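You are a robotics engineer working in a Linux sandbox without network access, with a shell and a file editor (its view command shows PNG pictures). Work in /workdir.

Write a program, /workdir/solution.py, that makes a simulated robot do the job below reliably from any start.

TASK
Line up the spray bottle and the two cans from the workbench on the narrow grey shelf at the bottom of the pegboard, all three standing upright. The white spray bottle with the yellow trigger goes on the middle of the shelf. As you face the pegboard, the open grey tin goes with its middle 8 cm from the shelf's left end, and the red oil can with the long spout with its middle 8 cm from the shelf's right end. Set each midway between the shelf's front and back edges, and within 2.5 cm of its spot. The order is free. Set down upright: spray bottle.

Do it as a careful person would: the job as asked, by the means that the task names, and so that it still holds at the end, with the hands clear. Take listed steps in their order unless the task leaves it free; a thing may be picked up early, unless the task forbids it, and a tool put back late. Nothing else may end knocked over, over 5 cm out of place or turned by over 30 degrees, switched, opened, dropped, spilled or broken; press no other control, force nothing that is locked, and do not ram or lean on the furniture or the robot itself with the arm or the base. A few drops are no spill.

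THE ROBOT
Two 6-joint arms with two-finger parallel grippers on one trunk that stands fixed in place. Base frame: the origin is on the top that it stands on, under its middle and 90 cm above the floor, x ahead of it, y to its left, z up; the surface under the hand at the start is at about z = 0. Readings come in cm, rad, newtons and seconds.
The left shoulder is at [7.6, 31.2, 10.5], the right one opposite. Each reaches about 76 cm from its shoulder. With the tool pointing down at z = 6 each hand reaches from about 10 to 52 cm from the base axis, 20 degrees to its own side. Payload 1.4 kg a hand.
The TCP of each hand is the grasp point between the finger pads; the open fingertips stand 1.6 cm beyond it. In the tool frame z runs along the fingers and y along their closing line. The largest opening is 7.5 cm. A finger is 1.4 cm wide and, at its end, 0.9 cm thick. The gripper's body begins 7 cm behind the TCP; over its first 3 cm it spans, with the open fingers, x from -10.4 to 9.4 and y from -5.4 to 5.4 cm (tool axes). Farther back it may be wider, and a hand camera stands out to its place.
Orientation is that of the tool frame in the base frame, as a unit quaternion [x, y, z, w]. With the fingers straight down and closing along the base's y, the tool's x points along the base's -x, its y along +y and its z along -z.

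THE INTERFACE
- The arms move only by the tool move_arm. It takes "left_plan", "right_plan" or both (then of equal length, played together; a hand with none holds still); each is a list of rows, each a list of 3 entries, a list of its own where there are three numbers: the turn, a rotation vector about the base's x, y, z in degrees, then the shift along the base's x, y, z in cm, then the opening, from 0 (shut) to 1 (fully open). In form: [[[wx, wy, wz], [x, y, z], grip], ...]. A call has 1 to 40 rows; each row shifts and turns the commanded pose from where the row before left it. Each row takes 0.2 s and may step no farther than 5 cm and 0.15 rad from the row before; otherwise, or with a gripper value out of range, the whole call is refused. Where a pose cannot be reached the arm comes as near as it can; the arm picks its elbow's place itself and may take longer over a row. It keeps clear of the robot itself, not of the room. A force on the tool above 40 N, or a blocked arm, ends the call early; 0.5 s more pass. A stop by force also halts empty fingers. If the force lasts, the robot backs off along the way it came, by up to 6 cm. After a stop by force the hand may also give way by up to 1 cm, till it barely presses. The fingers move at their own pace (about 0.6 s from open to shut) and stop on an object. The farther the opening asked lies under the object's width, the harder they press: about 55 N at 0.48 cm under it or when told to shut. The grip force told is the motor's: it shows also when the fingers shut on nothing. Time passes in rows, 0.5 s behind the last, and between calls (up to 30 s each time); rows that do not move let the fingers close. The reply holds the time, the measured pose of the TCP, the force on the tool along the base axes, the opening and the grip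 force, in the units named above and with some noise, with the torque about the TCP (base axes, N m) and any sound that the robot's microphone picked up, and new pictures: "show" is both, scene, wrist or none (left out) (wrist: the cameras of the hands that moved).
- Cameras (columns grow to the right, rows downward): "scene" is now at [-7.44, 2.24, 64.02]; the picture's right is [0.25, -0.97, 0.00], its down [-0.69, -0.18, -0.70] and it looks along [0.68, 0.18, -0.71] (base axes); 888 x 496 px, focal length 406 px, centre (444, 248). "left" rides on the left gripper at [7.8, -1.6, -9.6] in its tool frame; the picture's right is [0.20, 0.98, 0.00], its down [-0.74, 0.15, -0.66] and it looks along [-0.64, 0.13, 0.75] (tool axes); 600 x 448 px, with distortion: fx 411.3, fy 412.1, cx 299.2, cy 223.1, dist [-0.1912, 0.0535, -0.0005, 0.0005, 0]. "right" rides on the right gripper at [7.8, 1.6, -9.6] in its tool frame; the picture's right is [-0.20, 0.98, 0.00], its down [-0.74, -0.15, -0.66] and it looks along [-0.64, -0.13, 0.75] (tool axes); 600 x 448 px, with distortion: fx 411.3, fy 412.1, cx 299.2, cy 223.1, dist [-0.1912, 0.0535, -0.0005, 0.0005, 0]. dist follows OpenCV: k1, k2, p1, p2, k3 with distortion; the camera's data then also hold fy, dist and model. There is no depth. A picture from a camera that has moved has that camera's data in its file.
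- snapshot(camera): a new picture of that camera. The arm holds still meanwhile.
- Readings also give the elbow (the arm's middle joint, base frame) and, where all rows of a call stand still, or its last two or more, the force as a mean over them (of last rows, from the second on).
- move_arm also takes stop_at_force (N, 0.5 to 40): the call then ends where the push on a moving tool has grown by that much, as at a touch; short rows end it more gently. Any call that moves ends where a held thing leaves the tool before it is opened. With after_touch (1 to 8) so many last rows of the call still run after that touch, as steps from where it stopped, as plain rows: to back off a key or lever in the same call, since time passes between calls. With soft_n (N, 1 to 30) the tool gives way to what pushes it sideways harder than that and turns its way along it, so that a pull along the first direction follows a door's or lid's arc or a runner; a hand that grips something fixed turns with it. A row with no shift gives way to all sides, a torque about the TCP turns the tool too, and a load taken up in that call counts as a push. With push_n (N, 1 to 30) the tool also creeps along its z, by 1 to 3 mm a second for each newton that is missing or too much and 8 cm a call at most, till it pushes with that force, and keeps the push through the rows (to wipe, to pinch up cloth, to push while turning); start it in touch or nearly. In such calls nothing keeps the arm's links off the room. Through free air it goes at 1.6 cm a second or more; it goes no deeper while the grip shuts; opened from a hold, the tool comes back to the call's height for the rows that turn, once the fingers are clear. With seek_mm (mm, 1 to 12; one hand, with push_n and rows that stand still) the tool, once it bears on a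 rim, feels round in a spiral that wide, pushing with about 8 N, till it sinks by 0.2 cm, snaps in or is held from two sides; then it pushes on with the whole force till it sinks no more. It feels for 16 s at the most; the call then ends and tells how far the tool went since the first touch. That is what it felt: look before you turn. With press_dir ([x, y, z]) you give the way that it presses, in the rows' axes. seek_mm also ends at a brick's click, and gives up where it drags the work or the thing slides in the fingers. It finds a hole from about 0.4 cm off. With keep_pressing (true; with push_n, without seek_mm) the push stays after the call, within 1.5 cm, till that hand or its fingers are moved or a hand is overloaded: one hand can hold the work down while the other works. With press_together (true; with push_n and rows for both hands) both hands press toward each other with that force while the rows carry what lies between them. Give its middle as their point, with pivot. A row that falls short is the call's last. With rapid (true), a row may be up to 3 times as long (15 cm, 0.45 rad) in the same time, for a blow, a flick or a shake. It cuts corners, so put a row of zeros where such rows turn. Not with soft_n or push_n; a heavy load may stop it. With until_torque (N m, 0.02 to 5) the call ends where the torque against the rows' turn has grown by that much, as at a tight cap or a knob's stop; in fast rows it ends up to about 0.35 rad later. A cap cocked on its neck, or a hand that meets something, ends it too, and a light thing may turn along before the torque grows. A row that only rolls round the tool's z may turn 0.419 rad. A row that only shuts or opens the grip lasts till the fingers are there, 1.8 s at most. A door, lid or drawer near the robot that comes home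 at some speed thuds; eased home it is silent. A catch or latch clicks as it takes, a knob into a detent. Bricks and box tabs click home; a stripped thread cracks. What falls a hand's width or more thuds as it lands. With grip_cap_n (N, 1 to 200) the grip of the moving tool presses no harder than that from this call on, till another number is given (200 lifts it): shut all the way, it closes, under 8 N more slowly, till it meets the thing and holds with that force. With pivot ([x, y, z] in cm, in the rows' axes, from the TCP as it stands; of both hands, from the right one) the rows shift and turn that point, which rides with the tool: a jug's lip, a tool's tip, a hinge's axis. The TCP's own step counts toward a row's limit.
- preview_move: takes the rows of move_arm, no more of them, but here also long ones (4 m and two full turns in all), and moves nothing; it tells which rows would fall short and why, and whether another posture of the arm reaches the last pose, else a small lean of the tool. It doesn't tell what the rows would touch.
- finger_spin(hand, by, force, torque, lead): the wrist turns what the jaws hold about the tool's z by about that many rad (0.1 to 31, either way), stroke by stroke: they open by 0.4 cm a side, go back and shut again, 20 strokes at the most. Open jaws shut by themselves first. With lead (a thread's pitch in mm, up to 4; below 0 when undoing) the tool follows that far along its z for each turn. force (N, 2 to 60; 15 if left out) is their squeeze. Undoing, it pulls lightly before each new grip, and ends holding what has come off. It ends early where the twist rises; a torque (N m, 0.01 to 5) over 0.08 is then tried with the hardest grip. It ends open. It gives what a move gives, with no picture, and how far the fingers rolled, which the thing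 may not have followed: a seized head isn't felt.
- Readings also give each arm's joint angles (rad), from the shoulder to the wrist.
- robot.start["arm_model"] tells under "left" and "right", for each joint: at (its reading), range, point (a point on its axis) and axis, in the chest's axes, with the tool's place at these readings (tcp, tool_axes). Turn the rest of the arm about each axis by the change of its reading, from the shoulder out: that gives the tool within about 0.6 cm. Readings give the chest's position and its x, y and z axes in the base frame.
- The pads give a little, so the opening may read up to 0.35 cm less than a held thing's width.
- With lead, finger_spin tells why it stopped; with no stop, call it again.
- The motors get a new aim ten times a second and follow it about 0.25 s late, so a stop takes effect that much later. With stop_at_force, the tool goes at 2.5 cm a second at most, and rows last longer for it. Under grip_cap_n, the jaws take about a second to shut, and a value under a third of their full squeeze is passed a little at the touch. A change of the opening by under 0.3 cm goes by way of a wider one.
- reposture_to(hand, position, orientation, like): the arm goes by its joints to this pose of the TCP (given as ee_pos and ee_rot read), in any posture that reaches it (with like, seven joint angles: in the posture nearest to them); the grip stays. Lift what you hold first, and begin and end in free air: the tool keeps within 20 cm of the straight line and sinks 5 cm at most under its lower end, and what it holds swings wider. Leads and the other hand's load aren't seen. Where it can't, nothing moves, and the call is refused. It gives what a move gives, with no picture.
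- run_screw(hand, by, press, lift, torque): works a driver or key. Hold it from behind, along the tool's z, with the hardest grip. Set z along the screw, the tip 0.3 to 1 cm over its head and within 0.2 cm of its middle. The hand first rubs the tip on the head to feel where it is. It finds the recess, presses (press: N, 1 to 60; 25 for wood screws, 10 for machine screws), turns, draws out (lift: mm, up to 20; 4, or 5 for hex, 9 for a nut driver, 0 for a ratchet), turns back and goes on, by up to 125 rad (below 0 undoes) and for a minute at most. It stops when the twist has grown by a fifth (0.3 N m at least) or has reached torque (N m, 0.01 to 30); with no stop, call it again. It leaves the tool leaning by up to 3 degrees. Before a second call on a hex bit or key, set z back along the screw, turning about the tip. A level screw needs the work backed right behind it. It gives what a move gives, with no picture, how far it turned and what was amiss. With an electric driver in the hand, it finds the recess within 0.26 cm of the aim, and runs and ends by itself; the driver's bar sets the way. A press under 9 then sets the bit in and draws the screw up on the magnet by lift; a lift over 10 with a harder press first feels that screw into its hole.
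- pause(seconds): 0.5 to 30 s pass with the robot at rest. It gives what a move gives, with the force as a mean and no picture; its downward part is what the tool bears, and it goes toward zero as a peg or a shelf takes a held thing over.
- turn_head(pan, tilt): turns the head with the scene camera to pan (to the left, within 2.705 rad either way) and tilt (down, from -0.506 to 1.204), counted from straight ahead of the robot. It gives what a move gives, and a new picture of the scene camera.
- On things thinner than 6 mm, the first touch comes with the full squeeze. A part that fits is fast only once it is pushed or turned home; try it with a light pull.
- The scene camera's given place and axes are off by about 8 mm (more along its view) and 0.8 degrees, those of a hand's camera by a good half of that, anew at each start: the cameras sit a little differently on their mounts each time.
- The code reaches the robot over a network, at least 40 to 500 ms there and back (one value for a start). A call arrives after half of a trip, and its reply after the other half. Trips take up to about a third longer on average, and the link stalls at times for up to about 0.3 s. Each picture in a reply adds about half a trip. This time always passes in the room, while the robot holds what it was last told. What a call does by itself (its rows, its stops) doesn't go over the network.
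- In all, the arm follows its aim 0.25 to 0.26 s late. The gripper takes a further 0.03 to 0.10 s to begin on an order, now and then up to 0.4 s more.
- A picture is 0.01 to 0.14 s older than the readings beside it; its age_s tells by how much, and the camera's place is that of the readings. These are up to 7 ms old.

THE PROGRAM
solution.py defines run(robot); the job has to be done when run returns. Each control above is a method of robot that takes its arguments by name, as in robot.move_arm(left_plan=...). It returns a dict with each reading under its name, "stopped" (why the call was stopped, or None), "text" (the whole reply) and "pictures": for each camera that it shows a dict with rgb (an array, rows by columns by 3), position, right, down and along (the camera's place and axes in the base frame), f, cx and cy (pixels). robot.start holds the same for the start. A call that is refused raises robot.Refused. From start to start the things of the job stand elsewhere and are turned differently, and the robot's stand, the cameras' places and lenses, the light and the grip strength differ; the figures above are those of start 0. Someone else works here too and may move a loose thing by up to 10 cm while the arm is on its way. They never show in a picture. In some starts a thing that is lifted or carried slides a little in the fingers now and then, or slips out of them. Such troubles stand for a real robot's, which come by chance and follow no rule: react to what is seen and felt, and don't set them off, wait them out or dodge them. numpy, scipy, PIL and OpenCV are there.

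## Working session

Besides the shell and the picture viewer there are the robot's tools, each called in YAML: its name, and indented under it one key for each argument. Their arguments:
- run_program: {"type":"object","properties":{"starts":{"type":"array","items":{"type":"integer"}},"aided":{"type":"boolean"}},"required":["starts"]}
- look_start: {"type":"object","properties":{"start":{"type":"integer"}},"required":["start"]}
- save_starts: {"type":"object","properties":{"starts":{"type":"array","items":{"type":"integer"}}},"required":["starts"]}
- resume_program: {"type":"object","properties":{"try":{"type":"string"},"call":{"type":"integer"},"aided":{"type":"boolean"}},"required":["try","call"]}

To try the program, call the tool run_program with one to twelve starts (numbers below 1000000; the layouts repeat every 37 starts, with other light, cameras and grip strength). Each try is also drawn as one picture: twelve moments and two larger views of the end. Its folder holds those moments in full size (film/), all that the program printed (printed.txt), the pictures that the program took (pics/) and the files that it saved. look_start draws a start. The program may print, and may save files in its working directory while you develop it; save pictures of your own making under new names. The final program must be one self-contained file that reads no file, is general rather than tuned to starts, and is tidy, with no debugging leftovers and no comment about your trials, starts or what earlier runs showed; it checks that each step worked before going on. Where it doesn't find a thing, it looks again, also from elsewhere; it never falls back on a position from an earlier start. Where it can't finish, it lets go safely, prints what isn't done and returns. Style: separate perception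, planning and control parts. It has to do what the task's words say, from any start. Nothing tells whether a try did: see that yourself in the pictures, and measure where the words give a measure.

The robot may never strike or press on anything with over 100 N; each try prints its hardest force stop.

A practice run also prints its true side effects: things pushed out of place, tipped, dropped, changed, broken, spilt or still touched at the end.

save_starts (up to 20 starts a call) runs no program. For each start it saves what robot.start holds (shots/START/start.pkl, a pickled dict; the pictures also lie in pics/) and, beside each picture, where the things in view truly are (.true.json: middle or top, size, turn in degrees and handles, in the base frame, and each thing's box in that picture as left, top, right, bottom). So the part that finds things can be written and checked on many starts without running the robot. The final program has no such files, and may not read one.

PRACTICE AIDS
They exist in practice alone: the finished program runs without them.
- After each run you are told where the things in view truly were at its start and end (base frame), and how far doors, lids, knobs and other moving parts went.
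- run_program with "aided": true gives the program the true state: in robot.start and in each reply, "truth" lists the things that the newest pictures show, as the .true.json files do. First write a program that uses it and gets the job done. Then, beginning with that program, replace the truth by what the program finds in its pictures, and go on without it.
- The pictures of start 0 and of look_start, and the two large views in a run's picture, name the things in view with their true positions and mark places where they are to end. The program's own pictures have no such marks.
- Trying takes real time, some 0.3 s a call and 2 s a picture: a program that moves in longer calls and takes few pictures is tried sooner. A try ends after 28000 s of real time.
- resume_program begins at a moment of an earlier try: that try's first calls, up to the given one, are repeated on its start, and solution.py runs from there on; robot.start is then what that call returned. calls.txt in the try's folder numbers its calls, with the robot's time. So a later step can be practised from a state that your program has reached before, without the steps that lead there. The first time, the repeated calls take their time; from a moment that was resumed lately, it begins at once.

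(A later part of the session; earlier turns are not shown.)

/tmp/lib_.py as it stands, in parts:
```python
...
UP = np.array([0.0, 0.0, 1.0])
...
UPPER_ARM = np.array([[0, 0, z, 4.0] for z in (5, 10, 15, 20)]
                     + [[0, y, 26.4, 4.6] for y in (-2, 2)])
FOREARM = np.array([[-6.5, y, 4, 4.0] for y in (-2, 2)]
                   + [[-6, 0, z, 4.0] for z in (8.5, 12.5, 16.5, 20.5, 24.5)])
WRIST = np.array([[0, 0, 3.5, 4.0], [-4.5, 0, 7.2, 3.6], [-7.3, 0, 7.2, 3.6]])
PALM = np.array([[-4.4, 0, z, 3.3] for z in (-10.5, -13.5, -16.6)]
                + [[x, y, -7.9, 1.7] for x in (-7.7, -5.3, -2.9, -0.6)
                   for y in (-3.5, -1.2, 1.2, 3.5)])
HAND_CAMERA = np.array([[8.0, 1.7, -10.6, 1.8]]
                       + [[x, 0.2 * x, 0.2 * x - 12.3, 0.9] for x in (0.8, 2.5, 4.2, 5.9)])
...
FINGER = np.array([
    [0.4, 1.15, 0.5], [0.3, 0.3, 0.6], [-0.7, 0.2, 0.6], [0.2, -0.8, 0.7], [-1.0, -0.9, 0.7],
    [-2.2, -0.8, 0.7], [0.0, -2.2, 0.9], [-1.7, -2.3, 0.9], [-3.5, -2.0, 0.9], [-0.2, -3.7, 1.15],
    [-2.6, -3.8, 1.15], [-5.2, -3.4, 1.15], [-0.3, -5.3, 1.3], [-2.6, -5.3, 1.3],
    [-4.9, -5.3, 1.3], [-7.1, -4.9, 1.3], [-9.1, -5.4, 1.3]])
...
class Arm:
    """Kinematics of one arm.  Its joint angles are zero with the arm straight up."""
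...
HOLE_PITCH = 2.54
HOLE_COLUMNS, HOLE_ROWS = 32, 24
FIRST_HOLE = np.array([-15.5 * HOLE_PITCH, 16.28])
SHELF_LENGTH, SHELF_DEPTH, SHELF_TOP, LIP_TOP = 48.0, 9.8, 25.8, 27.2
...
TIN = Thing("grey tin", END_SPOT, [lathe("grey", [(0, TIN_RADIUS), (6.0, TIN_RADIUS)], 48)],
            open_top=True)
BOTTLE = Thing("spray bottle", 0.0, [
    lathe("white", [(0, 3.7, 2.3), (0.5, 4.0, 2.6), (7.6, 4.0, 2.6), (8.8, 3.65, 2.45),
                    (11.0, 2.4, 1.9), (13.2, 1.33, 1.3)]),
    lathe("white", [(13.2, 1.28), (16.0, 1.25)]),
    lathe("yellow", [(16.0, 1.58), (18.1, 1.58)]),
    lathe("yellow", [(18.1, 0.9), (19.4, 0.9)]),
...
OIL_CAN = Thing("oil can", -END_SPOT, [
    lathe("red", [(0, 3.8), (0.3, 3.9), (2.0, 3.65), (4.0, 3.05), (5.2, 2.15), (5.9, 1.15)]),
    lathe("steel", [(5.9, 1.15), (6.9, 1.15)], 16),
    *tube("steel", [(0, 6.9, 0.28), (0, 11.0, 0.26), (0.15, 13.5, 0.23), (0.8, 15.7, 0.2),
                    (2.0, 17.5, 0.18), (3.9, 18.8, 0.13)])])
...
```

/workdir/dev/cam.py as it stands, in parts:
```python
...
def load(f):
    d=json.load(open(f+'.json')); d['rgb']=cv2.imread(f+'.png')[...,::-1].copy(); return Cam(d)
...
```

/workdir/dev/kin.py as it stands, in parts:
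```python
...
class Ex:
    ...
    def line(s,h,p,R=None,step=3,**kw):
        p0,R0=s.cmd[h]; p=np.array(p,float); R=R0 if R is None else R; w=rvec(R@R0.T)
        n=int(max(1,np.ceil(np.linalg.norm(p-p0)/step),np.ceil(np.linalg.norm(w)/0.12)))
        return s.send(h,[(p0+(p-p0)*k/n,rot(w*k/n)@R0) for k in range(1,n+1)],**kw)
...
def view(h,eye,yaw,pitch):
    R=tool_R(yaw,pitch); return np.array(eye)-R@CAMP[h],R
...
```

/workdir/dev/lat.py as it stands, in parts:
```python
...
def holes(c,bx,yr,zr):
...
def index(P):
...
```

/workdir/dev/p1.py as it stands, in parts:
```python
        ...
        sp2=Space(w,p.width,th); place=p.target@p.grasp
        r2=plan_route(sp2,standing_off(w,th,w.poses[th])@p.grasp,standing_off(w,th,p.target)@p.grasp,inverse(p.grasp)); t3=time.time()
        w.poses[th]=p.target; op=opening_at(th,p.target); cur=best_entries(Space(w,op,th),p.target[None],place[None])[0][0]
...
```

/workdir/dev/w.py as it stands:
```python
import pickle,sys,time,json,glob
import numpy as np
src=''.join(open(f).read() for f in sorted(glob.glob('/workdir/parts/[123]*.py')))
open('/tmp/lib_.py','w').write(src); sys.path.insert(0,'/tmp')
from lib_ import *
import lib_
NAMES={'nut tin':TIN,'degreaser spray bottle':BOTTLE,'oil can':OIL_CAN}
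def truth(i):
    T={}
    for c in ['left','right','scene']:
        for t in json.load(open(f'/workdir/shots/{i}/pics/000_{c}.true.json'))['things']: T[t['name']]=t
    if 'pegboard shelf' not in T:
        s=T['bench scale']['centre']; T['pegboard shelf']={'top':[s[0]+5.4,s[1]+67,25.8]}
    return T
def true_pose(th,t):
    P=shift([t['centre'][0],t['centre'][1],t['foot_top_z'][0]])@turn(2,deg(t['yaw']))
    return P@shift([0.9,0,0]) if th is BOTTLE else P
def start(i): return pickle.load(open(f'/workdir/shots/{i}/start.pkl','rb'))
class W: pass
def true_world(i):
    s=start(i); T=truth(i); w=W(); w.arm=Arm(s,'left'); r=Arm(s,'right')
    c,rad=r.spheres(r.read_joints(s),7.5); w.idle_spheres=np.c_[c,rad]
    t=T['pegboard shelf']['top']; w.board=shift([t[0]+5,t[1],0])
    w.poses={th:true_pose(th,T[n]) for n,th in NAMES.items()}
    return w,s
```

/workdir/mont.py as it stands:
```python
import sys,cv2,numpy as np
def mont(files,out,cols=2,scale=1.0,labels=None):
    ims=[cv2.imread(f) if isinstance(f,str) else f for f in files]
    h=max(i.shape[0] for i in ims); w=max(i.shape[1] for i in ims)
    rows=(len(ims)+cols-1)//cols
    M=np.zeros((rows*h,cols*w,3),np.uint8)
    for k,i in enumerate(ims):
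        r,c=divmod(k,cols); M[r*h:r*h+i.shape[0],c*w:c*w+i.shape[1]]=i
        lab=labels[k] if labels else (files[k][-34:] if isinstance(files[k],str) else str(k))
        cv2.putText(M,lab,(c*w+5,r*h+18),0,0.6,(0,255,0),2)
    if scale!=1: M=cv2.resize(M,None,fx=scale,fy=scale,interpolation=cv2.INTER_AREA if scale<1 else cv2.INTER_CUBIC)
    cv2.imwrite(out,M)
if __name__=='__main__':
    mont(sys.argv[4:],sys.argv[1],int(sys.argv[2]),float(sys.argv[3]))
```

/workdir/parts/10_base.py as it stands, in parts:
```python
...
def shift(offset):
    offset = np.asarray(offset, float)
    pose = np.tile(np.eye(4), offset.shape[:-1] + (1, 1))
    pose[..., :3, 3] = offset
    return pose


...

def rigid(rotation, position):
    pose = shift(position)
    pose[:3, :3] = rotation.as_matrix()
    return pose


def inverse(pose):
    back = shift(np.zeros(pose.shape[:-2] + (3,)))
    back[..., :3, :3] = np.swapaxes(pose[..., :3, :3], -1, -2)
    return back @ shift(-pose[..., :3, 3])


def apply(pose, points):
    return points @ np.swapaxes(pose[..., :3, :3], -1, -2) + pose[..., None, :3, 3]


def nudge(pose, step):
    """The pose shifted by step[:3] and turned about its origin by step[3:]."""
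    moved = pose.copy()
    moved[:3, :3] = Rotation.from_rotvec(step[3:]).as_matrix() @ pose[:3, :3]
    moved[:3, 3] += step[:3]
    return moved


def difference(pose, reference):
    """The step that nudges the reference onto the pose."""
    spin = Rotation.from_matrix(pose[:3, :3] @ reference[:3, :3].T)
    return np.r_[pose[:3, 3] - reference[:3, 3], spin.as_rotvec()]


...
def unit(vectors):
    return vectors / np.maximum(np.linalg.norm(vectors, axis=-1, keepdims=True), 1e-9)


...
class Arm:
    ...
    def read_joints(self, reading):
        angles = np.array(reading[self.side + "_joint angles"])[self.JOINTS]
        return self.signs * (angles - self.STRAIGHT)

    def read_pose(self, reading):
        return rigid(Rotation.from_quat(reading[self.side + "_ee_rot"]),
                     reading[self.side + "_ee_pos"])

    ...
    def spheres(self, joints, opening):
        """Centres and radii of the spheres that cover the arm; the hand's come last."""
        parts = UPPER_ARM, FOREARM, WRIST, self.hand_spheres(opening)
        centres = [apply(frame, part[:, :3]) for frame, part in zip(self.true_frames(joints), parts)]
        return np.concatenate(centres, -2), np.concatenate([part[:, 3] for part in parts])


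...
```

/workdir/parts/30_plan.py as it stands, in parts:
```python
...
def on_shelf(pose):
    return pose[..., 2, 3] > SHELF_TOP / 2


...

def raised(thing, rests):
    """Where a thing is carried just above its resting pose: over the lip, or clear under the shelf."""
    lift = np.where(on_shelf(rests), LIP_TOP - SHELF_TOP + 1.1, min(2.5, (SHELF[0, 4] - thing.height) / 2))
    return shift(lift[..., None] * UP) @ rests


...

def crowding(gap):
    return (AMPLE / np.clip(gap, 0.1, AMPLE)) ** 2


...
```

```bash
cd /workdir; python3 - <<'E'
s=open('parts/30_plan.py').read()
old=s[s.index("def raised("):s.index("def crowding(")]
new='''def raised(world, rests):
    """Where a thing is carried just above its resting pose: over the lip, or low under the shelf."""
    cramped = (inverse(world.board) @ rests)[..., 0, 3] > -SHELF_DEPTH - 5
    lift = np.where(on_shelf(rests), LIP_TOP - SHELF_TOP + 1.1, np.where(cramped, 0.9, 2.5))
    return shift(lift[..., None] * UP) @ rests


def standing_off(world, rest):
    """Where the free carrying of a thing begins or ends."""
    return shift(-2.5 * on_shelf(rest) * world.board[:3, 0]) @ raised(world, rest)


'''
s=s.replace(old,new).replace("raised(thing, rests)","raised(world, rests)")
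open('parts/30_plan.py','w').write(s)
s=open('dev/p1.py').read().replace("standing_off(w,th,","standing_off(w,")
open('dev/p1.py','w').write(s)
E
cat > parts/20_see.py <<'E'


# =============================================================================
# Perception
# =============================================================================

DIRECTIONS = unit(np.array([d for d in itertools.product((-1, 0, 1), repeat=3) if any(d)], float))


def camera_pose(picture):
    axes = np.array([picture["right"], picture["down"], picture["along"]], float).T
    return rigid(Rotation.from_matrix(axes), picture["position"])


def sample(image, pixels):
    """Interpolated values of an image at an array of pixels."""
    flat = pixels.reshape(-1, 2).astype(np.float32)
    padded = np.resize(flat, (-(-len(flat) // 1024), 1024, 2))
    values = cv2.remap(image, padded, None, cv2.INTER_LINEAR, borderMode=cv2.BORDER_REPLICATE)
    return values.reshape((-1,) + image.shape[2:])[:len(flat)].reshape(pixels.shape[:-1] + image.shape[2:])


class View:
    """A picture with the pose of its camera and a mask of what the robot leaves free."""

    def __init__(self, picture, pose):
        self.pose = pose
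        self.rgb = np.asarray(picture["rgb"], np.float32)
        self.focal = np.array([picture["f"], picture.get("fy", picture["f"])], float)
        self.centre = np.array([picture["cx"], picture["cy"]], float)
        self.distortion = np.array(picture.get("dist", [0] * 5), float)
        self.free = np.zeros(self.rgb.shape[:2], np.float32)
        self.free[2:-2, 2:-2] = 1
        self.shade = np.log(cv2.GaussianBlur(self.rgb.mean(2), (0, 0), 0.7) + 8)

    def project(self, points, pose=None):
        local = apply(inverse(self.pose if pose is None else pose), points)
        depth = np.maximum(local[..., 2], 0.2 * np.hypot(local[..., 0], local[..., 1]) + 1e-6)
        x, y = local[..., 0] / depth, local[..., 1] / depth
        if self.distortion.any():
            k1, k2, p1, p2, k3 = self.distortion
            r2 = x * x + y * y
            gain = 1 + r2 * (k1 + r2 * (k2 + r2 * k3)) + 2 * p1 * y + 2 * p2 * x
            x, y = x * gain + p2 * r2, y * gain + p1 * r2
        return np.stack([x, y], -1) * self.focal + self.centre

    def rays(self, pixels):
        """Directions through the pixels, in the camera's frame."""
        flat = cv2.undistortPointsIter(((pixels - self.centre) / self.focal).reshape(-1, 1, 2), np.eye(3),
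                                       self.distortion, None, None, (cv2.TERM_CRITERIA_COUNT, 20, 0))
        return np.c_[flat[:, 0], np.ones(len(flat))]

    def hide(self, centres, radii):
        """Take the hull of some spheres out of the free mask."""
        points = (centres[:, None] + radii[:, None, None] * DIRECTIONS).reshape(-1, 3)
        pixels = self.project(points)
        pixels = pixels[np.abs(pixels - self.centre).max(1) < 1500]
        if len(pixels):
            cv2.fillConvexPoly(self.free, cv2.convexHull(np.rint(pixels).astype(np.int32)), 0)

    def shows(self, pixels):
        return sample(self.free, pixels) > 0.99


# ---- The pegboard's holes ------------------------------------------------------

def on_board(flat):
    return np.insert(np.asarray(flat, float), 0, 0, axis=-1)


def hit_board(rays, camera):
    """Where rays of a camera, posed in the board frame, meet the board's face."""
    rays = rays @ camera[:3, :3].T
    return camera[1:3, 3] - rays[:, 1:] * camera[0, 3] / rays[:, :1]


def find_holes(view, camera, half_width):
    """Pixels and places of the dark dots on the picture, flattened onto the board's face."""
    scale = 6.0
    places = np.stack(np.meshgrid(np.arange(-half_width, half_width, 1 / scale), np.arange(10, 82, 1 / scale)), -1)
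    pixels = view.project(on_board(places), camera)
    shade = sample(view.shade, pixels)
    smooth = cv2.GaussianBlur(shade, (0, 0), 1.5)
    rows, columns = np.nonzero(((smooth == cv2.erode(smooth, np.ones((7, 7)))) & view.shows(pixels))[7:-7, 7:-7])
    rows, columns = rows[:, None] + 7, columns[:, None] + 7
    angles = np.linspace(0, 2 * np.pi, 12, endpoint=False)
    around = rows + np.rint(6.5 * np.sin(angles)).astype(int), columns + np.rint(6.5 * np.cos(angles)).astype(int)
    ring = smooth[around]
    dot = ((ring.min(1) - smooth[rows, columns][:, 0] > 0.04) & (np.ptp(ring, axis=1) < 0.2)
           & view.shows(pixels[around]).all(1))
    down, across = np.mgrid[-4:5, -4:5].reshape(2, -1)
    patch = rows[dot] + down, columns[dot] + across
    weights = np.clip(np.median(ring[dot], axis=1, keepdims=True) - shade[patch] - 0.02, 1e-6, None)
    return (weights[..., None] * places[patch]).sum(1) / weights.sum(1, keepdims=True)


def number_holes(places):
    """The largest patch of dots that lie a pitch apart: their indices, and columns and rows."""
    tree, links = cKDTree(places), [[] for _ in places]
    for step in np.eye(2, dtype=int):
        misses, others = tree.query(places + HOLE_PITCH * step)
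        for k in np.flatnonzero(misses < 0.7):
            links[k].append((others[k], step))
            links[others[k]].append((k, -step))
    left, best = set(range(len(places))), {}
    while len(left) > len(best):
        queue = [left.pop()]
        patch = {queue[0]: np.zeros(2, int)}
        for k in queue:
            for other, step in links[k]:
                if other not in patch:
                    patch[other] = patch[k] + step
                    queue.append(other)
        left -= set(patch)
        best = max(best, patch, key=len)
    return list(best), np.array(list(best.values()))


def edge_evidence(view, camera, offsets):
    """How well the board's outline fits the picture if the camera is shifted by whole holes."""
    reach = np.abs(offsets).max(0)
    columns, rows = np.mgrid[-reach[0]:HOLE_COLUMNS + reach[0], -reach[1]:HOLE_ROWS + reach[1]]
    probes = np.array([[0, 0], [0.9, 0], [-0.9, 0], [0, 0.9], [0, -0.9]])
    pixels = view.project(on_board(FIRST_HOLE + HOLE_PITCH * np.stack([columns, rows], -1)[:, :, None] + probes), camera)
    shade, seen = sample(view.shade, pixels), view.shows(pixels).all(-1)
    depth = np.sort(shade[..., 1:] - shade[..., :1], axis=-1)[..., 1]
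    votes = seen * (np.clip(depth / 0.12, 0, 1) - 0.35)
    return np.array([votes[column:column + HOLE_COLUMNS, row:row + HOLE_ROWS].sum()
                     for column, row in reach - offsets])


def register(view, camera, doubt):
    """Correct a camera's pose in the board frame by the holes that it sees.

    Doubt is how far off it may be along the board, in y and z.  Gives the pose
    and its information matrix, or None if too few holes show.
    """
    places = find_holes(view, camera, 45 + 2 * doubt[0])
    if len(places) < 10:
        return None
    used, numbers = number_holes(places)
    if len(used) < 8 or np.ptp(numbers, axis=0).min() < 1:
        return None
    rays = view.rays(view.project(on_board(places), camera))
    numbers = numbers + np.rint(np.median((places[used] - FIRST_HOLE) / HOLE_PITCH - numbers, axis=0))
    step, leeway = np.zeros(6), np.array([10, 10, 10, 0.1, 0.1, 0.1])

    def misfit(step):
        misses = hit_board(rays[used], nudge(camera, step)) - FIRST_HOLE - HOLE_PITCH * numbers
        return np.r_[misses.ravel() / 0.07, step / leeway]

    for _ in range(3):
        fit = least_squares(misfit, step, loss="soft_l1", x_scale=leeway)
        step = fit.x
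        counted = (hit_board(rays, nudge(camera, step)) - FIRST_HOLE) / HOLE_PITCH
        used = np.flatnonzero(HOLE_PITCH * np.linalg.norm(counted - np.rint(counted), axis=1) < 0.3)
        numbers = np.rint(counted[used])
    if len(used) < max(8, 0.5 * len(places)):
        return None
    reach = np.ceil(3 * np.asarray(doubt) / HOLE_PITCH + np.abs(step[1:3]) / HOLE_PITCH).astype(int)
    offsets = np.mgrid[-reach[0]:reach[0] + 1, -reach[1]:reach[1] + 1].reshape(2, -1).T
    surprise = 0.5 * (((step[1:3] + HOLE_PITCH * offsets) / doubt) ** 2).sum(1)
    best = offsets[np.argmax(edge_evidence(view, nudge(camera, step), offsets) - surprise)]
    step[1:3] += HOLE_PITCH * best
    return nudge(camera, step), fit.jac.T @ fit.jac, len(used)
E
cat > dev/s1.py <<'E'
from w import *
from mont_ import mont
np.set_printoptions(suppress=True,precision=2,linewidth=200)
def groups(arm,joints,opening):
    c,r=arm.spheres(joints,opening); n=np.cumsum([len(UPPER_ARM),len(FOREARM),len(WRIST),3,len(PALM)-3,len(HAND_CAMERA),len(FINGER)])
    return list(zip(np.split(c,n),np.split(r,n)))
ims=[]
for i in range(37):
    s=start(i); pic=s['pictures']['scene']; v=View(pic,camera_pose(pic)); t0=time.time()
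    for side in ('left','right'):
        a=Arm(s,side)
        for c,r in groups(a,a.read_joints(s),7.5): v.hide(c,r+0.5)
    guess=shift([55,30,0]); r=register(v,inverse(guess)@v.pose,(10,1.5))
    T=truth(i)['pegboard shelf']['top']; B=shift([T[0]+5,T[1],0])
    print(i,r[2],'t%.2f'%(time.time()-t0),difference(B@r[0],v.pose)*[1,1,1,57,57,57],np.sqrt(np.diag(np.linalg.inv(r[1])))*[1,1,1,57,57,57])
    if i in (0,15): ims.append((v.rgb*(0.6+0.4*v.free[...,None]))[...,::-1].astype(np.uint8))
    if i in (0,3):
        pic=s['pictures']['left']; v=View(pic,camera_pose(pic)); a=Arm(s,'left'); g=groups(a,a.read_joints(s),7.5)
        for c,r in g[4:5]+g[6:]: v.hide(c,r)
        im=v.rgb.copy(); im[...,1]+=50*(1-v.free); ims.append(im.clip(0,255)[...,::-1].astype(np.uint8))
mont(ims,'/workdir/v/a.png',2,0.8)
E
cp mont.py dev/mont_.py; cd dev; export OMP_NUM_THREADS=1; python3 p1.py 0 3 34 20 35 5; python3 s1.py
```

```text
start 0 n2 l26 5.5/5.5/5.5
 spr   12 [21  5  0] -0.0 | n6 l38 5.5/2.8/2.9 | n8 l41 2.5/1.0/1.0 | n8 l39 2.2/2.2/5.1
 oil   22 [ 10 -31  10] 30.0 | n2 l56 5.1/5.0/5.2 | n7 l53 2.5/1.0/1.0 | n2 l46 4.6/4.2/5.1
 gre   40 [ 5  6 30] 15.0 | n6 l32 5.1/0.7/0.7 | n8 l54 0.9/0.9/1.0 | n7 l28 2.3/2.3/5.0
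start 3 n2 l25 5.5/5.5/5.5
 oil   29 [ 10 -17  10] 15.0 | n6 l72 5.5/4.1/4.1 | n7 l48 2.5/1.0/1.0 | n2 l49 4.4/4.3/5.5
 spr   35 [21  0 10] -15.0 | n2 l35 5.5/2.9/3.7 | n7 l44 2.5/1.0/1.0 | n7 l42 2.2/1.9/4.8
   STUCK ['grey tin']
start 34 n8 l49 1.6/1.6/5.5
 oil   18 [ 10 -16  20] 30.0 | n6 l46 5.5/4.2/4.4 | n7 l45 2.5/1.0/1.0 | n2 l40 4.3/4.3/5.5
 spr STG 21 [21  0 40] 30.0 | n5 l18 5.5/2.6/2.9 | n5 l15 2.5/2.5/2.5 | n2 l14 2.9/2.2/5.4
 spr   10 [21 30  0] -0.0 | n6 l27 5.4/2.7/2.9 | n7 l45 2.5/1.0/1.0 | n7 l34 2.2/2.2/4.9
   STUCK ['grey tin']
start 20 n2 l32 2.5/2.5/5.5
 spr   12 [21  0  0] -0.0 | n6 l44 5.5/2.4/2.9 | n7 l44 2.5/1.0/1.0 | n7 l39 2.2/2.2/5.1
 gre   17 [ 5  5 30] 15.0 | n6 l38 5.1/0.7/0.8 | n9 l52 0.9/0.9/1.0 | n5 l24 0.7/0.7/5.0
 oil   26 [ 10 -74  10] 30.0 | n6 l63 5.0/2.9/2.9 | n8 l64 0.9/0.9/1.0 | n2 l48 4.3/4.1/5.0
start 35 n2 l32 2.5/2.5/5.5
 gre   15 [ 5  6 30] 15.0 | n6 l37 5.5/0.7/0.7 | n9 l59 0.9/0.9/1.0 | n6 l25 0.7/0.7/4.8
 spr   15 [21  0 -5] -0.0 | n7 l47 4.8/3.1/3.2 | n8 l53 0.9/0.9/1.0 | n7 l37 2.4/2.3/4.8
 oil   17 [ 10 -36  10] 30.0 | n2 l59 4.8/4.1/4.1 | n9 l55 0.9/0.9/1.0 | n2 l48 4.4/4.2/4.8
start 5 n2 l32 2.5/2.5/5.5
 gre   12 [ 5 10 36] 15.0 | n6 l30 5.5/1.1/1.1 | n8 l44 2.5/1.0/1.0 | n7 l27 1.1/1.1/5.5
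 oil   26 [ 10 -13  10] 15.0 | n6 l61 5.5/3.2/3.2 | n10 l50 0.9/0.9/1.0 | n2 l51 4.4/4.4/5.5
 spr   28 [ 17   0 -10] -0.0 | n7 l52 5.5/3.4/3.6 | n8 l51 0.9/0.9/1.0 | n7 l41 2.8/2.5/5.5
0 292 t0.32 [-1.34 -0.17  0.55 -0.24  0.08 -0.46] [0.04 0.03 0.05 0.02 0.04 0.02]
1 376 t0.20 [-0.03 -0.56  0.11  0.49 -0.26  0.14] [0.03 0.02 0.03 0.01 0.03 0.02]
2 289 t0.14 [-1.78 -0.58 -0.14 -0.78  0.3  -0.25] [0.04 0.04 0.06 0.02 0.05 0.03]
3 290 t0.15 [ 0.05  0.14  1.15 -0.34 -0.21 -0.36] [0.03 0.03 0.04 0.02 0.04 0.02]
4 407 t0.11 [-0.05  0.28  0.38  0.71 -0.33 -0.5 ] [0.02 0.03 0.04 0.01 0.03 0.02]
5 370 t0.12 [-0.02  0.6  -0.33  0.88  0.35  0.63] [0.03 0.03 0.04 0.01 0.04 0.02]
6 255 t0.13 [-1.25  0.09  0.8  -0.18  0.07 -0.33] [0.04 0.04 0.05 0.02 0.05 0.03]
7 390 t0.08 [ 0.02 -0.32  0.38  0.29 -0.29 -0.45] [0.03 0.03 0.04 0.01 0.03 0.02]
8 438 t0.08 [ 0.48 -0.14 -1.39  0.1   0.48 -0.04] [0.02 0.02 0.03 0.01 0.03 0.02]
9 344 t0.08 [ 0.46 -0.43 -0.2  -0.27  0.06 -0.51] [0.03 0.03 0.04 0.01 0.03 0.02]
10 313 t0.08 [ 0.15  0.67 -0.12  0.05 -0.03 -0.08] [0.03 0.03 0.04 0.01 0.04 0.02]
11 461 t0.07 [ 0.26  0.94 -0.68  1.12 -0.88  0.17] [0.02 0.02 0.03 0.01 0.02 0.02]
12 325 t0.09 [ 0.42 -0.25  0.01 -0.47 -0.35  0.1 ] [0.03 0.03 0.04 0.01 0.04 0.02]
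13 345 t0.08 [ 0.24  0.35 -0.61  0.04 -0.35  0.48] [0.03 0.02 0.04 0.01 0.03 0.02]
14 277 t0.07 [ 0.05  0.19  0.16 -0.92  0.69 -0.47] [0.04 0.03 0.05 0.01 0.05 0.02]
15 267 t0.12 [-0.84 -0.65  0.9  -0.53  0.42  0.22] [0.05 0.04 0.06 0.01 0.05 0.03]
16 384 t0.09 [ 0.04  0.47  0.84  0.09 -0.43  0.02] [0.03 0.03 0.04 0.01 0.04 0.02]
17 366 t0.08 [-0.19  0.1  -0.51 -0.72 -0.59 -0.12] [0.03 0.03 0.03 0.01 0.03 0.02]
18 387 t0.10 [-1.17 -0.    0.08 -0.84  0.73  0.69] [0.03 0.03 0.04 0.01 0.04 0.02]
19 313 t0.08 [-1.19 -0.81  0.4   0.92  0.08  0.18] [0.04 0.04 0.05 0.01 0.05 0.03]
20 324 t0.08 [ 0.11  0.15 -0.7  -0.38  0.28 -0.2 ] [0.03 0.03 0.05 0.01 0.04 0.02]
21 470 t0.08 [ 0.2  -1.09 -0.04 -0.1  -0.57 -0.8 ] [0.02 0.02 0.03 0.01 0.02 0.02]
22 254 t0.08 [-0.52 -0.26  0.15  0.35  0.76  0.07] [0.04 0.04 0.05 0.02 0.05 0.03]
23 276 t0.07 [-0.12 -0.65 -0.27 -0.31  0.64  0.94] [0.04 0.03 0.06 0.01 0.05 0.03]
24 326 t0.07 [-0.04 -0.14  0.44 -0.4   0.06 -0.28] [0.03 0.03 0.05 0.01 0.04 0.02]
25 418 t0.08 [ 0.4  -0.31 -0.71  0.58  0.21 -0.43] [0.02 0.03 0.04 0.01 0.03 0.02]
26 411 t0.09 [-0.27 -1.03  0.43  0.39  0.78  0.07] [0.03 0.02 0.03 0.01 0.03 0.02]
27 437 t0.08 [-0.34 -0.5   0.19  0.21 -1.18 -0.03] [0.02 0.02 0.03 0.01 0.03 0.02]
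28 305 t0.09 [ 0.22  0.09 -0.11  0.21 -0.04 -0.02] [0.03 0.03 0.05 0.01 0.04 0.02]
29 375 t0.09 [ 0.87 -0.09 -0.84  0.3   0.38  0.34] [0.03 0.03 0.04 0.01 0.04 0.02]
30 422 t0.08 [-0.14 -0.57  0.2   0.69 -1.06 -0.19] [0.02 0.02 0.03 0.01 0.03 0.02]
31 367 t0.08 [ 1.87  1.28 -1.42  0.08 -0.36  0.09] [0.03 0.02 0.04 0.01 0.03 0.02]
32 395 t0.09 [ 0.62 -0.53 -0.83  0.62  0.23 -0.57] [0.03 0.03 0.04 0.01 0.03 0.02]
33 358 t0.08 [ 0.29  0.6  -0.56  0.29 -0.04 -0.02] [0.02 0.03 0.04 0.01 0.03 0.02]
34 402 t0.08 [ 1.38 -0.18 -0.71 -0.29 -0.67 -0.1 ] [0.02 0.02 0.04 0.01 0.03 0.02]
35 304 t0.09 [-0.17  0.37  0.36  0.35 -0.68  0.84] [0.04 0.04 0.06 0.01 0.05 0.03]
36 288 t0.09 [-0.69 -0.4   0.9   0.61 -0.63 -0.4 ] [0.04 0.03 0.05 0.02 0.04 0.02]
```

View /workdir/v/a.png

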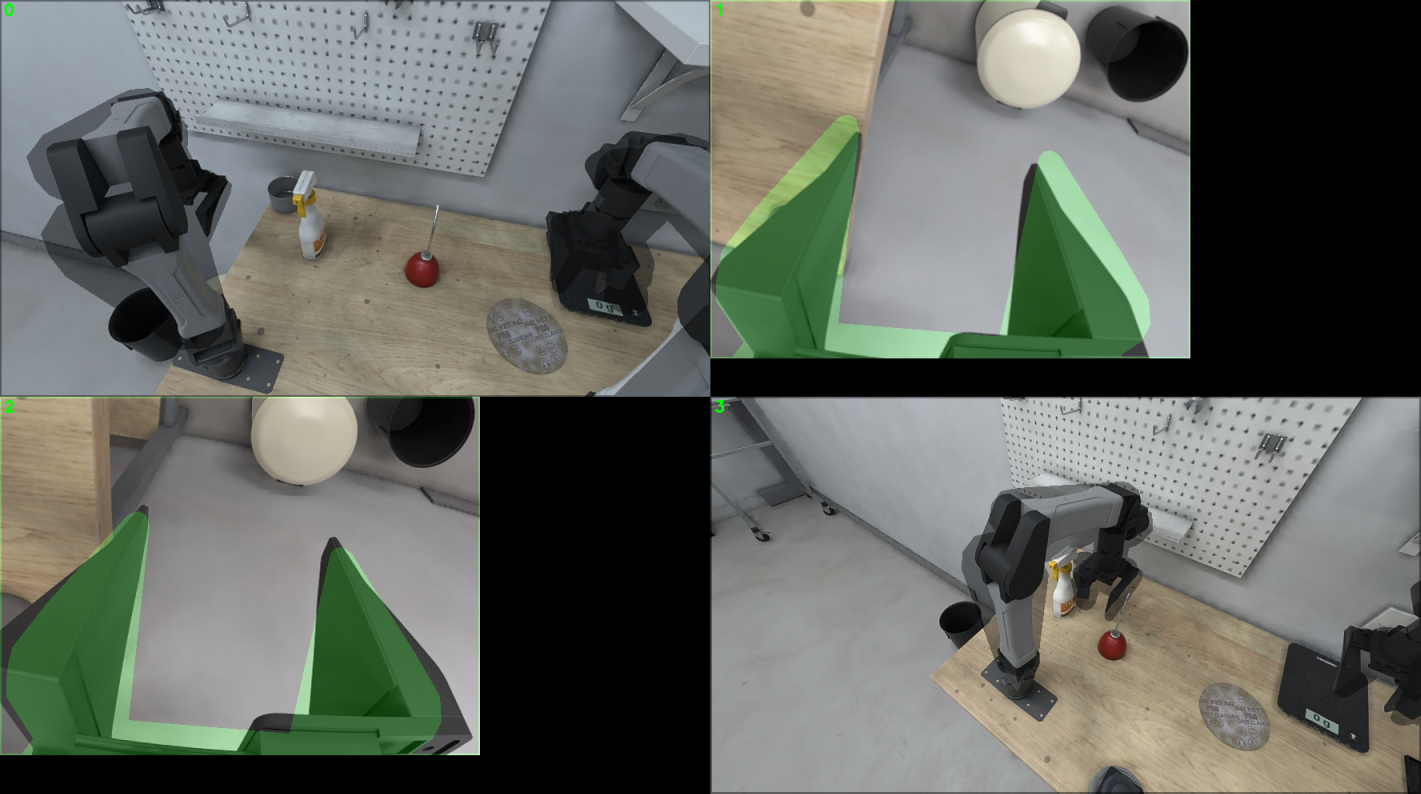

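```bash
cd /workdir/dev; cat > s2.py <<'E'
from w import *
from mont_ import mont
np.set_printoptions(suppress=True,precision=2,linewidth=200)
ims=[];tips={'left':[],'right':[]}
for side in ('left','right'):
  for i in range(37):
    s=start(i); pic=s['pictures'][side]; a=Arm(s,side); M=inverse(a.read_pose(s))@camera_pose(pic); v=View(pic,M)
    if i==0: print(side,M.round(4), pic['position'],pic['right'])
    g=v.rgb.mean(2); out=[]
    for sg in (-1,1):
        p=v.project(np.array([[0.8,3.9*sg,1.6]]))[0].round().astype(int)
        W=g[p[1]-45:p[1]+60,p[0]-60:p[0]+60]; lo=np.percentile(W[-15:],15); hi=np.percentile(W[:20],30)
        m=(W<(lo+hi)/2).astype(np.uint8); n,lab,st,_=cv2.connectedComponentsWithStats(m)
        k=[k for k in range(1,n) if st[k,1]+st[k,3]==len(W)]; k=max(k,key=lambda k:st[k,4]); top=st[k,1]
        xs=np.nonzero(lab[top+2]==k)[0]
        ok=top>0 and len(xs)<16 and hi>lo+35
        out.append([xs.mean()+p[0]-60,top-0.5+p[1]-45] if ok else [np.nan]*2)
    tips[side].append(out)
  T=np.array(tips[side]); good=~np.isnan(T).any((1,2)); print(side,good.sum(),np.nanmean(T[good],0),np.nanstd(T[good],0))
  # 3-D: mean over starts of the tips given separation
  P=[]
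  for t in T[good]:
    r=v.rays(t)@M[:3,:3].T
    # depths so that difference is along y with length 7.9
    d=np.linalg.lstsq(np.c_[-r[0],r[1]],[0,7.85,0],rcond=None)[0]; P.append(M[:3,3]+(d[0]*r[0]+d[1]*r[1])/2)
  P=np.array(P); print(P.mean(0),P.std(0)); e=np.linalg.norm(P-P.mean(0),axis=1); k=np.argsort(e)[:4]; print(np.flatnonzero(good)[k],P[k])
E
python3 s2.py
```

```text
left [[ 0.2  -0.74 -0.64  7.83]
 [ 0.98  0.15  0.14 -1.64]
 [-0.   -0.66  0.75 -9.7 ]
 [ 0.    0.    0.    1.  ]] [16.03 44.51 22.23] [-0.21  0.98 -0.  ]
left 23 [[183.64 140.2 ]
 [409.89 185.63]] [[32.55 13.24]
 [12.4  11.45]]
[0.37 0.06 2.28] [1.31 0.77 2.59]
[17 27  1 21] [[ 0.76 -0.25  2.  ]
 [ 0.83  0.4   2.23]
 [ 0.47 -0.45  1.82]
 [ 0.96 -0.1   1.88]]
right [[-0.2  -0.74 -0.64  7.76]
 [ 0.98 -0.15 -0.13  1.64]
 [-0.   -0.66  0.75 -9.73]
 [ 0.    0.    0.    1.  ]] [ 23.08 -28.12  22.23] [0.2  0.98 0.01]Traceback (most recent call last):
  File "/workdir/dev/s2.py", line 14, in <module>
    k=[k for k in range(1,n) if st[k,1]+st[k,3]==len(W)]; k=max(k,key=lambda k:st[k,4]); top=st[k,1]
                                                            ~~~^^^^^^^^^^^^^^^^^^^^^^^^
ValueError: max() iterable argument is empty
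```

```bash
cd /workdir/dev; sed -i 's/k=max(k,key=lambda k:st\[k,4\]);/k=max(k or [0],key=lambda k:st[k,4]);/; s/print(P.mean(0),P.std(0)); e=np.linalg.norm(P-P.mean(0),axis=1)/print(np.median(P,0),P.std(0)); Q=P[np.linalg.norm(P-np.median(P,0),axis=1)<1.5]; print(len(Q),Q.mean(0),Q.std(0)); e=np.linalg.norm(P-Q.mean(0),axis=1)/' s2.py; python3 s2.py 2>&1 | grep -v Warn; cd ..; python3 - <<'E'
import cv2,numpy as np
from mont import mont
ims=[]
for i in (17,27):
    im=cv2.imread(f'shots/{i}/pics/000_left.png'); im=(255*(im/255.)**0.55).astype(np.uint8); im=cv2.resize(im,None,fx=2,fy=2,interpolation=cv2.INTER_CUBIC)
    for x in range(0,600,50): cv2.line(im,(2*x,0),(2*x,12),(0,0,255),1); cv2.putText(im,str(x),(2*x+2,24),0,0.45,(0,0,255),1)
    for y in range(0,448,50): cv2.line(im,(0,2*y),(12,2*y),(0,0,255),1); cv2.putText(im,str(y),(14,2*y+4),0,0.45,(0,0,255),1)
    ims.append(im)
cv2.imwrite('v/a.png',ims[0])
E
```

```text
left [[ 0.2  -0.74 -0.64  7.83]
 [ 0.98  0.15  0.14 -1.64]
 [-0.   -0.66  0.75 -9.7 ]
 [ 0.    0.    0.    1.  ]] [16.03 44.51 22.23] [-0.21  0.98 -0.  ]
left 23 [[183.64 140.2 ]
 [409.89 185.63]] [[32.55 13.24]
 [12.4  11.45]]
[ 0.58 -0.1   1.54] [1.31 0.77 2.59]
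15 [ 0.67 -0.17  1.49] [0.39 0.31 0.42]
[29 10  2 19] [[ 0.58 -0.42  1.28]
 [ 0.77 -0.48  1.36]
 [ 0.47 -0.38  1.27]
 [ 0.52 -0.48  1.63]]
right [[-0.2  -0.74 -0.64  7.76]
 [ 0.98 -0.15 -0.13  1.64]
 [-0.   -0.66  0.75 -9.73]
 [ 0.    0.    0.    1.  ]] [ 23.08 -28.12  22.23] [0.2  0.98 0.01]
Traceback (most recent call last):
  File "/workdir/dev/s2.py", line 15, in <module>
    xs=np.nonzero(lab[top+2]==k)[0]
                  ~~~^^^^^^^
IndexError: index 106 is out of bounds for axis 0 with size 105
```

View /workdir/v/a.png

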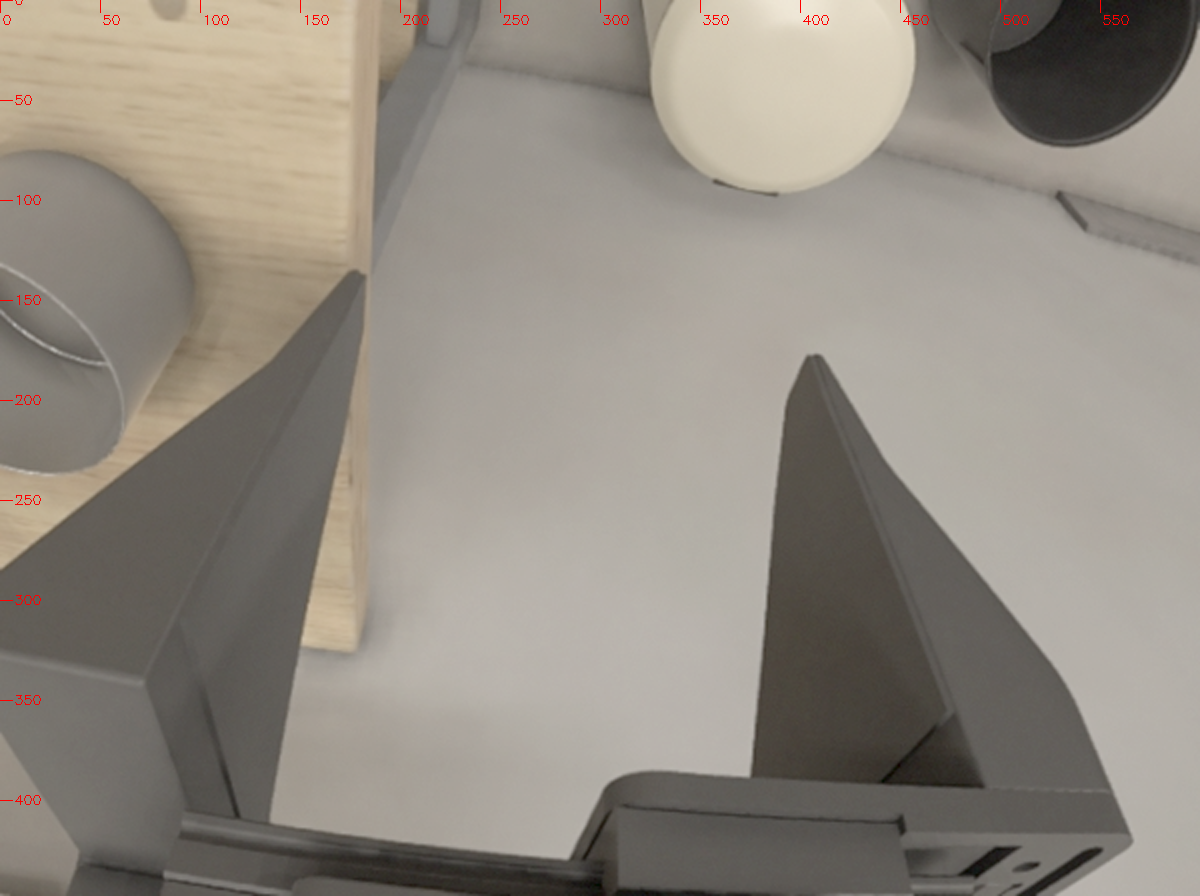

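```bash
cd /workdir/dev; cat > s3.py <<'E'
from w import *
np.set_printoptions(suppress=True,precision=2,linewidth=200)
s=start(17); pic=s['pictures']['left']; a=Arm(s,'left'); M=inverse(a.read_pose(s))@camera_pose(pic); M=shift([-0.06,0.25,-0.4])@M; v=View(pic,M)
def hit(p,ax,val):
    r=v.rays(np.array(p,float))@M[:3,:3].T; return M[:3,3]+r*((val-M[ax,3])/r[:,ax])[:,None]
print('R pad',hit([(404,178),(393,203),(385,295),(376,388),(440,265),(474,355),(441,391),(492,393)],1,3.75))
print('L pad',hit([(182,138),(182,160),(158,290),(135,410),(135,225),(90,312),(72,342),(120,408),(90,407)],1,-3.75))
for x in (0.7,0.9):
  print('R outer',hit([(412,179),(442,229),(490,290),(530,338),(557,397)],0,x))
  print('L outer',hit([(176,136),(136,180),(70,233),(0,285),(0,326),(72,342)],0,x))
print('carriage',hit([(285,430),(305,392),(325,386),(557,397),(566,420)],2,-6.2),hit([(285,430),(305,392),(325,386),(557,397),(566,420)],0,0.9))
print('rail',hit([(90,407),(285,430)],2,-6.2),hit([(90,407),(285,430)],2,-7))
E
python3 s3.py
```

```text
R pad [[ 0.7   3.75  1.48]
 [-0.42  3.75  1.48]
 [-2.45  3.75 -1.11]
 [-4.35  3.75 -3.65]
 [ 1.01  3.75 -2.89]
 [ 1.19  3.75 -5.68]
 [-0.42  3.75 -5.71]
 [ 1.38  3.75 -6.66]]
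L pad [[ 0.91 -3.75  1.22]
 [-0.01 -3.75  1.35]
 [-2.66 -3.75 -2.02]
 [-4.13 -3.75 -5.33]
 [ 1.48 -3.75 -3.56]
 [ 1.85 -3.75 -6.17]
 [ 2.07 -3.75 -6.9 ]
 [-2.25 -3.75 -6.09]
 [ 0.11 -3.75 -7.1 ]]
R outer [[ 0.7   4.06  1.52]
 [ 0.7   4.5  -0.97]
 [ 0.7   5.33 -3.26]
 [ 0.7   6.   -4.75]
 [ 0.7   6.07 -6.37]]
L outer [[ 0.7  -4.03  1.63]
 [ 0.7  -4.55 -0.99]
 [ 0.7  -5.45 -3.37]
 [ 0.7  -6.29 -5.17]
 [ 0.7  -5.8  -6.1 ]
 [ 0.7  -4.31 -6.15]]
R outer [[ 0.9   3.91  1.2 ]
 [ 0.9   4.33 -1.23]
 [ 0.9   5.14 -3.45]
 [ 0.9   5.79 -4.9 ]
 [ 0.9   5.86 -6.48]]
L outer [[ 0.9  -3.96  1.3 ]
 [ 0.9  -4.46 -1.25]
 [ 0.9  -5.34 -3.56]
 [ 0.9  -6.15 -5.3 ]
 [ 0.9  -5.68 -6.21]
 [ 0.9  -4.22 -6.26]]
carriage [[-2.09  0.28 -6.2 ]
 [ 0.06  0.32 -6.2 ]
 [ 0.39  0.65 -6.2 ]
 [ 0.37  6.42 -6.2 ]
 [-0.95  7.78 -6.2 ]] [[ 0.9  -0.23 -7.37]
 [ 0.9   0.13 -6.62]
 [ 0.9   0.51 -6.46]
 [ 0.9   5.86 -6.48]
 [ 0.9   5.84 -7.02]]
rail [[-2.22 -4.46 -6.2 ]
 [-2.09  0.28 -6.2 ]] [[-0.15 -3.83 -7.  ]
 [-0.04 -0.07 -7.  ]]
```

```bash
cd /workdir/dev; cat > s4.py <<'E'
from w import *
from mont_ import mont
log=pickle.load(open('/workdir/runs/004_start3/log.pkl','rb')); s=log[0][1]; last=dict(s); ims=[]
T=truth(3)['pegboard shelf']['top']; B=shift([T[0]+5,T[1],0]); L=Arm(s,'left')
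for tag,r in log:
    last.update(r)
    if tag in('snap15','snap16','snap18','snap20'):
        pic=r['pictures']['right']; v=View(pic,camera_pose(pic)); rr=register(v,inverse(B)@v.pose,(1,1))
        if rr: v.pose=B@rr[0]
        c,rad=L.spheres(L.read_joints(last),7.5); im=(255*(v.rgb/255)**0.55).astype(np.uint8)[...,::-1].copy()
        p=v.project(c); d=apply(inverse(v.pose),c)[:,2]
        for q,z,ra in zip(p,d,rad):
            if z>3: cv2.circle(im,tuple(q.round().astype(int).tolist()),int(411*ra/z),(0,255,0),1)
        ims.append(im)
mont(ims,'/workdir/v/a.png',2,1.2)
E
python3 s4.py
```

```text
(no output)
```

View /workdir/v/a.png

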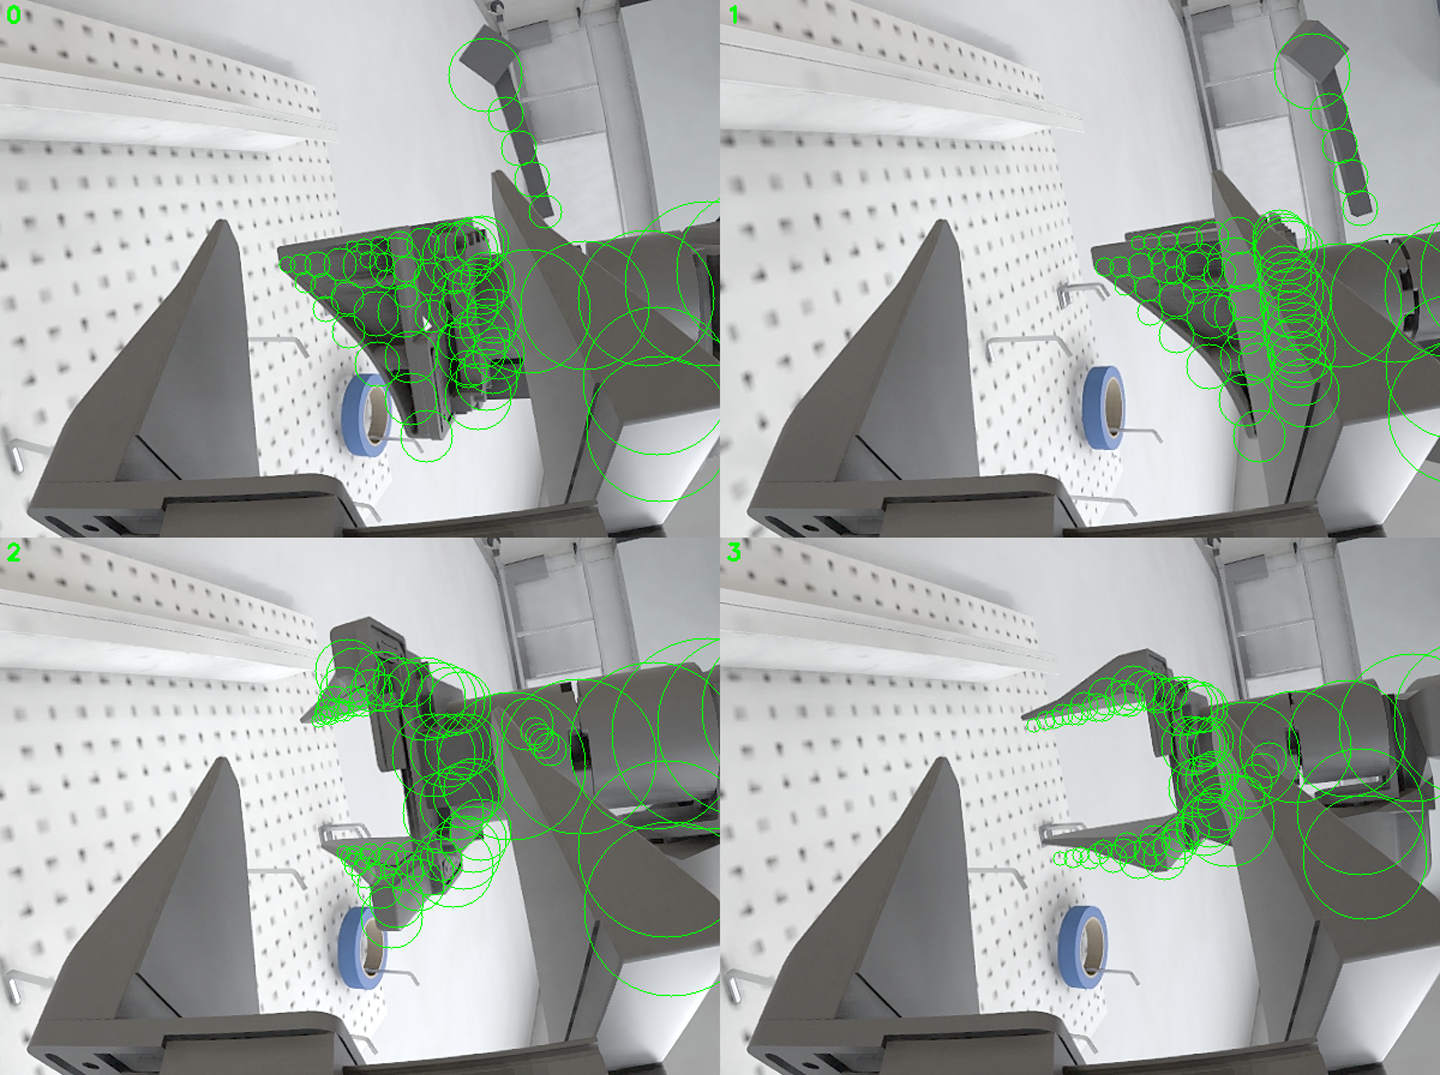

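```bash
cd /workdir; cat > dev/s5.py <<'E'
from w import *
np.set_printoptions(suppress=True,precision=2,linewidth=200)
# colour statistics of things and background in scene pictures, white-balanced on the board
rows={}
for i in range(37):
    w,s=true_world(i); pic=s['pictures']['scene']; v=View(pic,camera_pose(pic))
    r=register(v,inverse(w.board)@v.pose,(1,1.5)); v.pose=w.board@r[0]
    def col(P): return np.median(sample(v.rgb,v.project(np.array(P,float))),0)
    y,z=np.meshgrid(np.arange(-10,36,1.1),np.arange(30,44,1.1)); wh=col(apply(w.board,np.c_[0*y.ravel(),-y.ravel(),z.ravel()]))
    def f(c):
        l=np.log(c+8)-np.log(wh+8); return np.array([l.mean(),l[0]-l[1],l[1]-l[2]])
    x,y=np.meshgrid(np.arange(-30,-5,1.1),np.arange(-40,0,1.1))
    d={'white':np.r_[wh.mean()/100,np.log(wh[:2]/wh[1:])],'wood':f(col(apply(w.board,np.c_[x.ravel(),y.ravel(),0*x.ravel()]))),
       'wall':f(col(apply(w.board,np.c_[0*y.ravel()+2,y.ravel(),x.ravel()*0+5]))),
       'tin':f(col(apply(w.poses[TIN],TIN.outline*[.8,.8,.8]+[0,0,.6]))),'red':f(col(apply(w.poses[OIL_CAN],np.array([[0,0,2.],[1,0,2],[0,1,2],[0,-1,2],[-1,0,2]])))),
       'bottle':f(col(apply(w.poses[BOTTLE],np.array([[0,0,9.],[0,0,10],[0,0,8],[0,0,11],[0,0,7]])))),'head':f(col(apply(w.poses[BOTTLE],np.array([[0,0,21.],[1,0,21],[-1,0,21]])))),
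       'yellow':f(col(apply(w.poses[BOTTLE],np.array([[0,-.5,16.8],[0,-.8,16.5],[0,-.7,17.2]]))))}
    for k in d: rows.setdefault(k,[]).append(d[k])
for k,r in rows.items(): print('%-7s'%k,*np.percentile(r,[3,15,50,85,97],axis=0).T)
E
cd dev; python3 s5.py; cd ..; python3 - <<'E'
import cv2,numpy as np,json
from mont import mont
ims=[]
for i in range(0,37):
    im=cv2.imread(f'shots/{i}/pics/000_scene.png'); T={t['name']:t for t in json.load(open(f'shots/{i}/pics/000_scene.true.json'))['things']}
    if 'nut tin' in T:
        b=T['nut tin']['box']; x=(b[0]+b[2])//2; y=(b[1]+b[3])//2
        ims.append(cv2.resize(im[max(0,y-40):y+40,x-40:x+40],(200,200),interpolation=cv2.INTER_CUBIC))
    else: ims.append(np.zeros((200,200,3),np.uint8))
mont(ims,'v/a.png',8,0.9)
E
```

```text
white   [1.43 1.52 1.66 1.83 1.99] [-0.06 -0.03  0.02  0.05  0.07] [-0.02  0.01  0.04  0.08  0.11]
wood    [-0.42 -0.39 -0.35 -0.3  -0.27] [0.11 0.12 0.12 0.13 0.13] [0.19 0.19 0.19 0.2  0.2 ]
wall    [-0.47 -0.46 -0.42 -0.36 -0.32] [0.01 0.02 0.03 0.04 0.04] [0.01 0.02 0.03 0.03 0.04]
tin     [-1.14 -0.94 -0.81 -0.74 -0.72] [0.   0.02 0.03 0.05 0.05] [-0.02  0.01  0.03  0.04  0.15]
red     [-1.15 -1.05 -0.96 -0.87 -0.82] [0.78 0.84 0.9  0.94 0.97] [0.01 0.02 0.04 0.06 0.07]
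bottle  [-0.22 -0.13 -0.07  0.01  0.06] [-0.   -0.    0.01  0.01  0.02] [-0.   -0.    0.01  0.02  0.02]
head    [-0.1  -0.01  0.07  0.14  0.18] [-0.   -0.    0.    0.01  0.01] [-0.01 -0.01 -0.   -0.    0.  ]
yellow  [-1.16 -1.04 -0.93 -0.73 -0.59] [0.18 0.23 0.24 0.26 0.28] [0.43 0.84 1.15 1.31 1.41]
```

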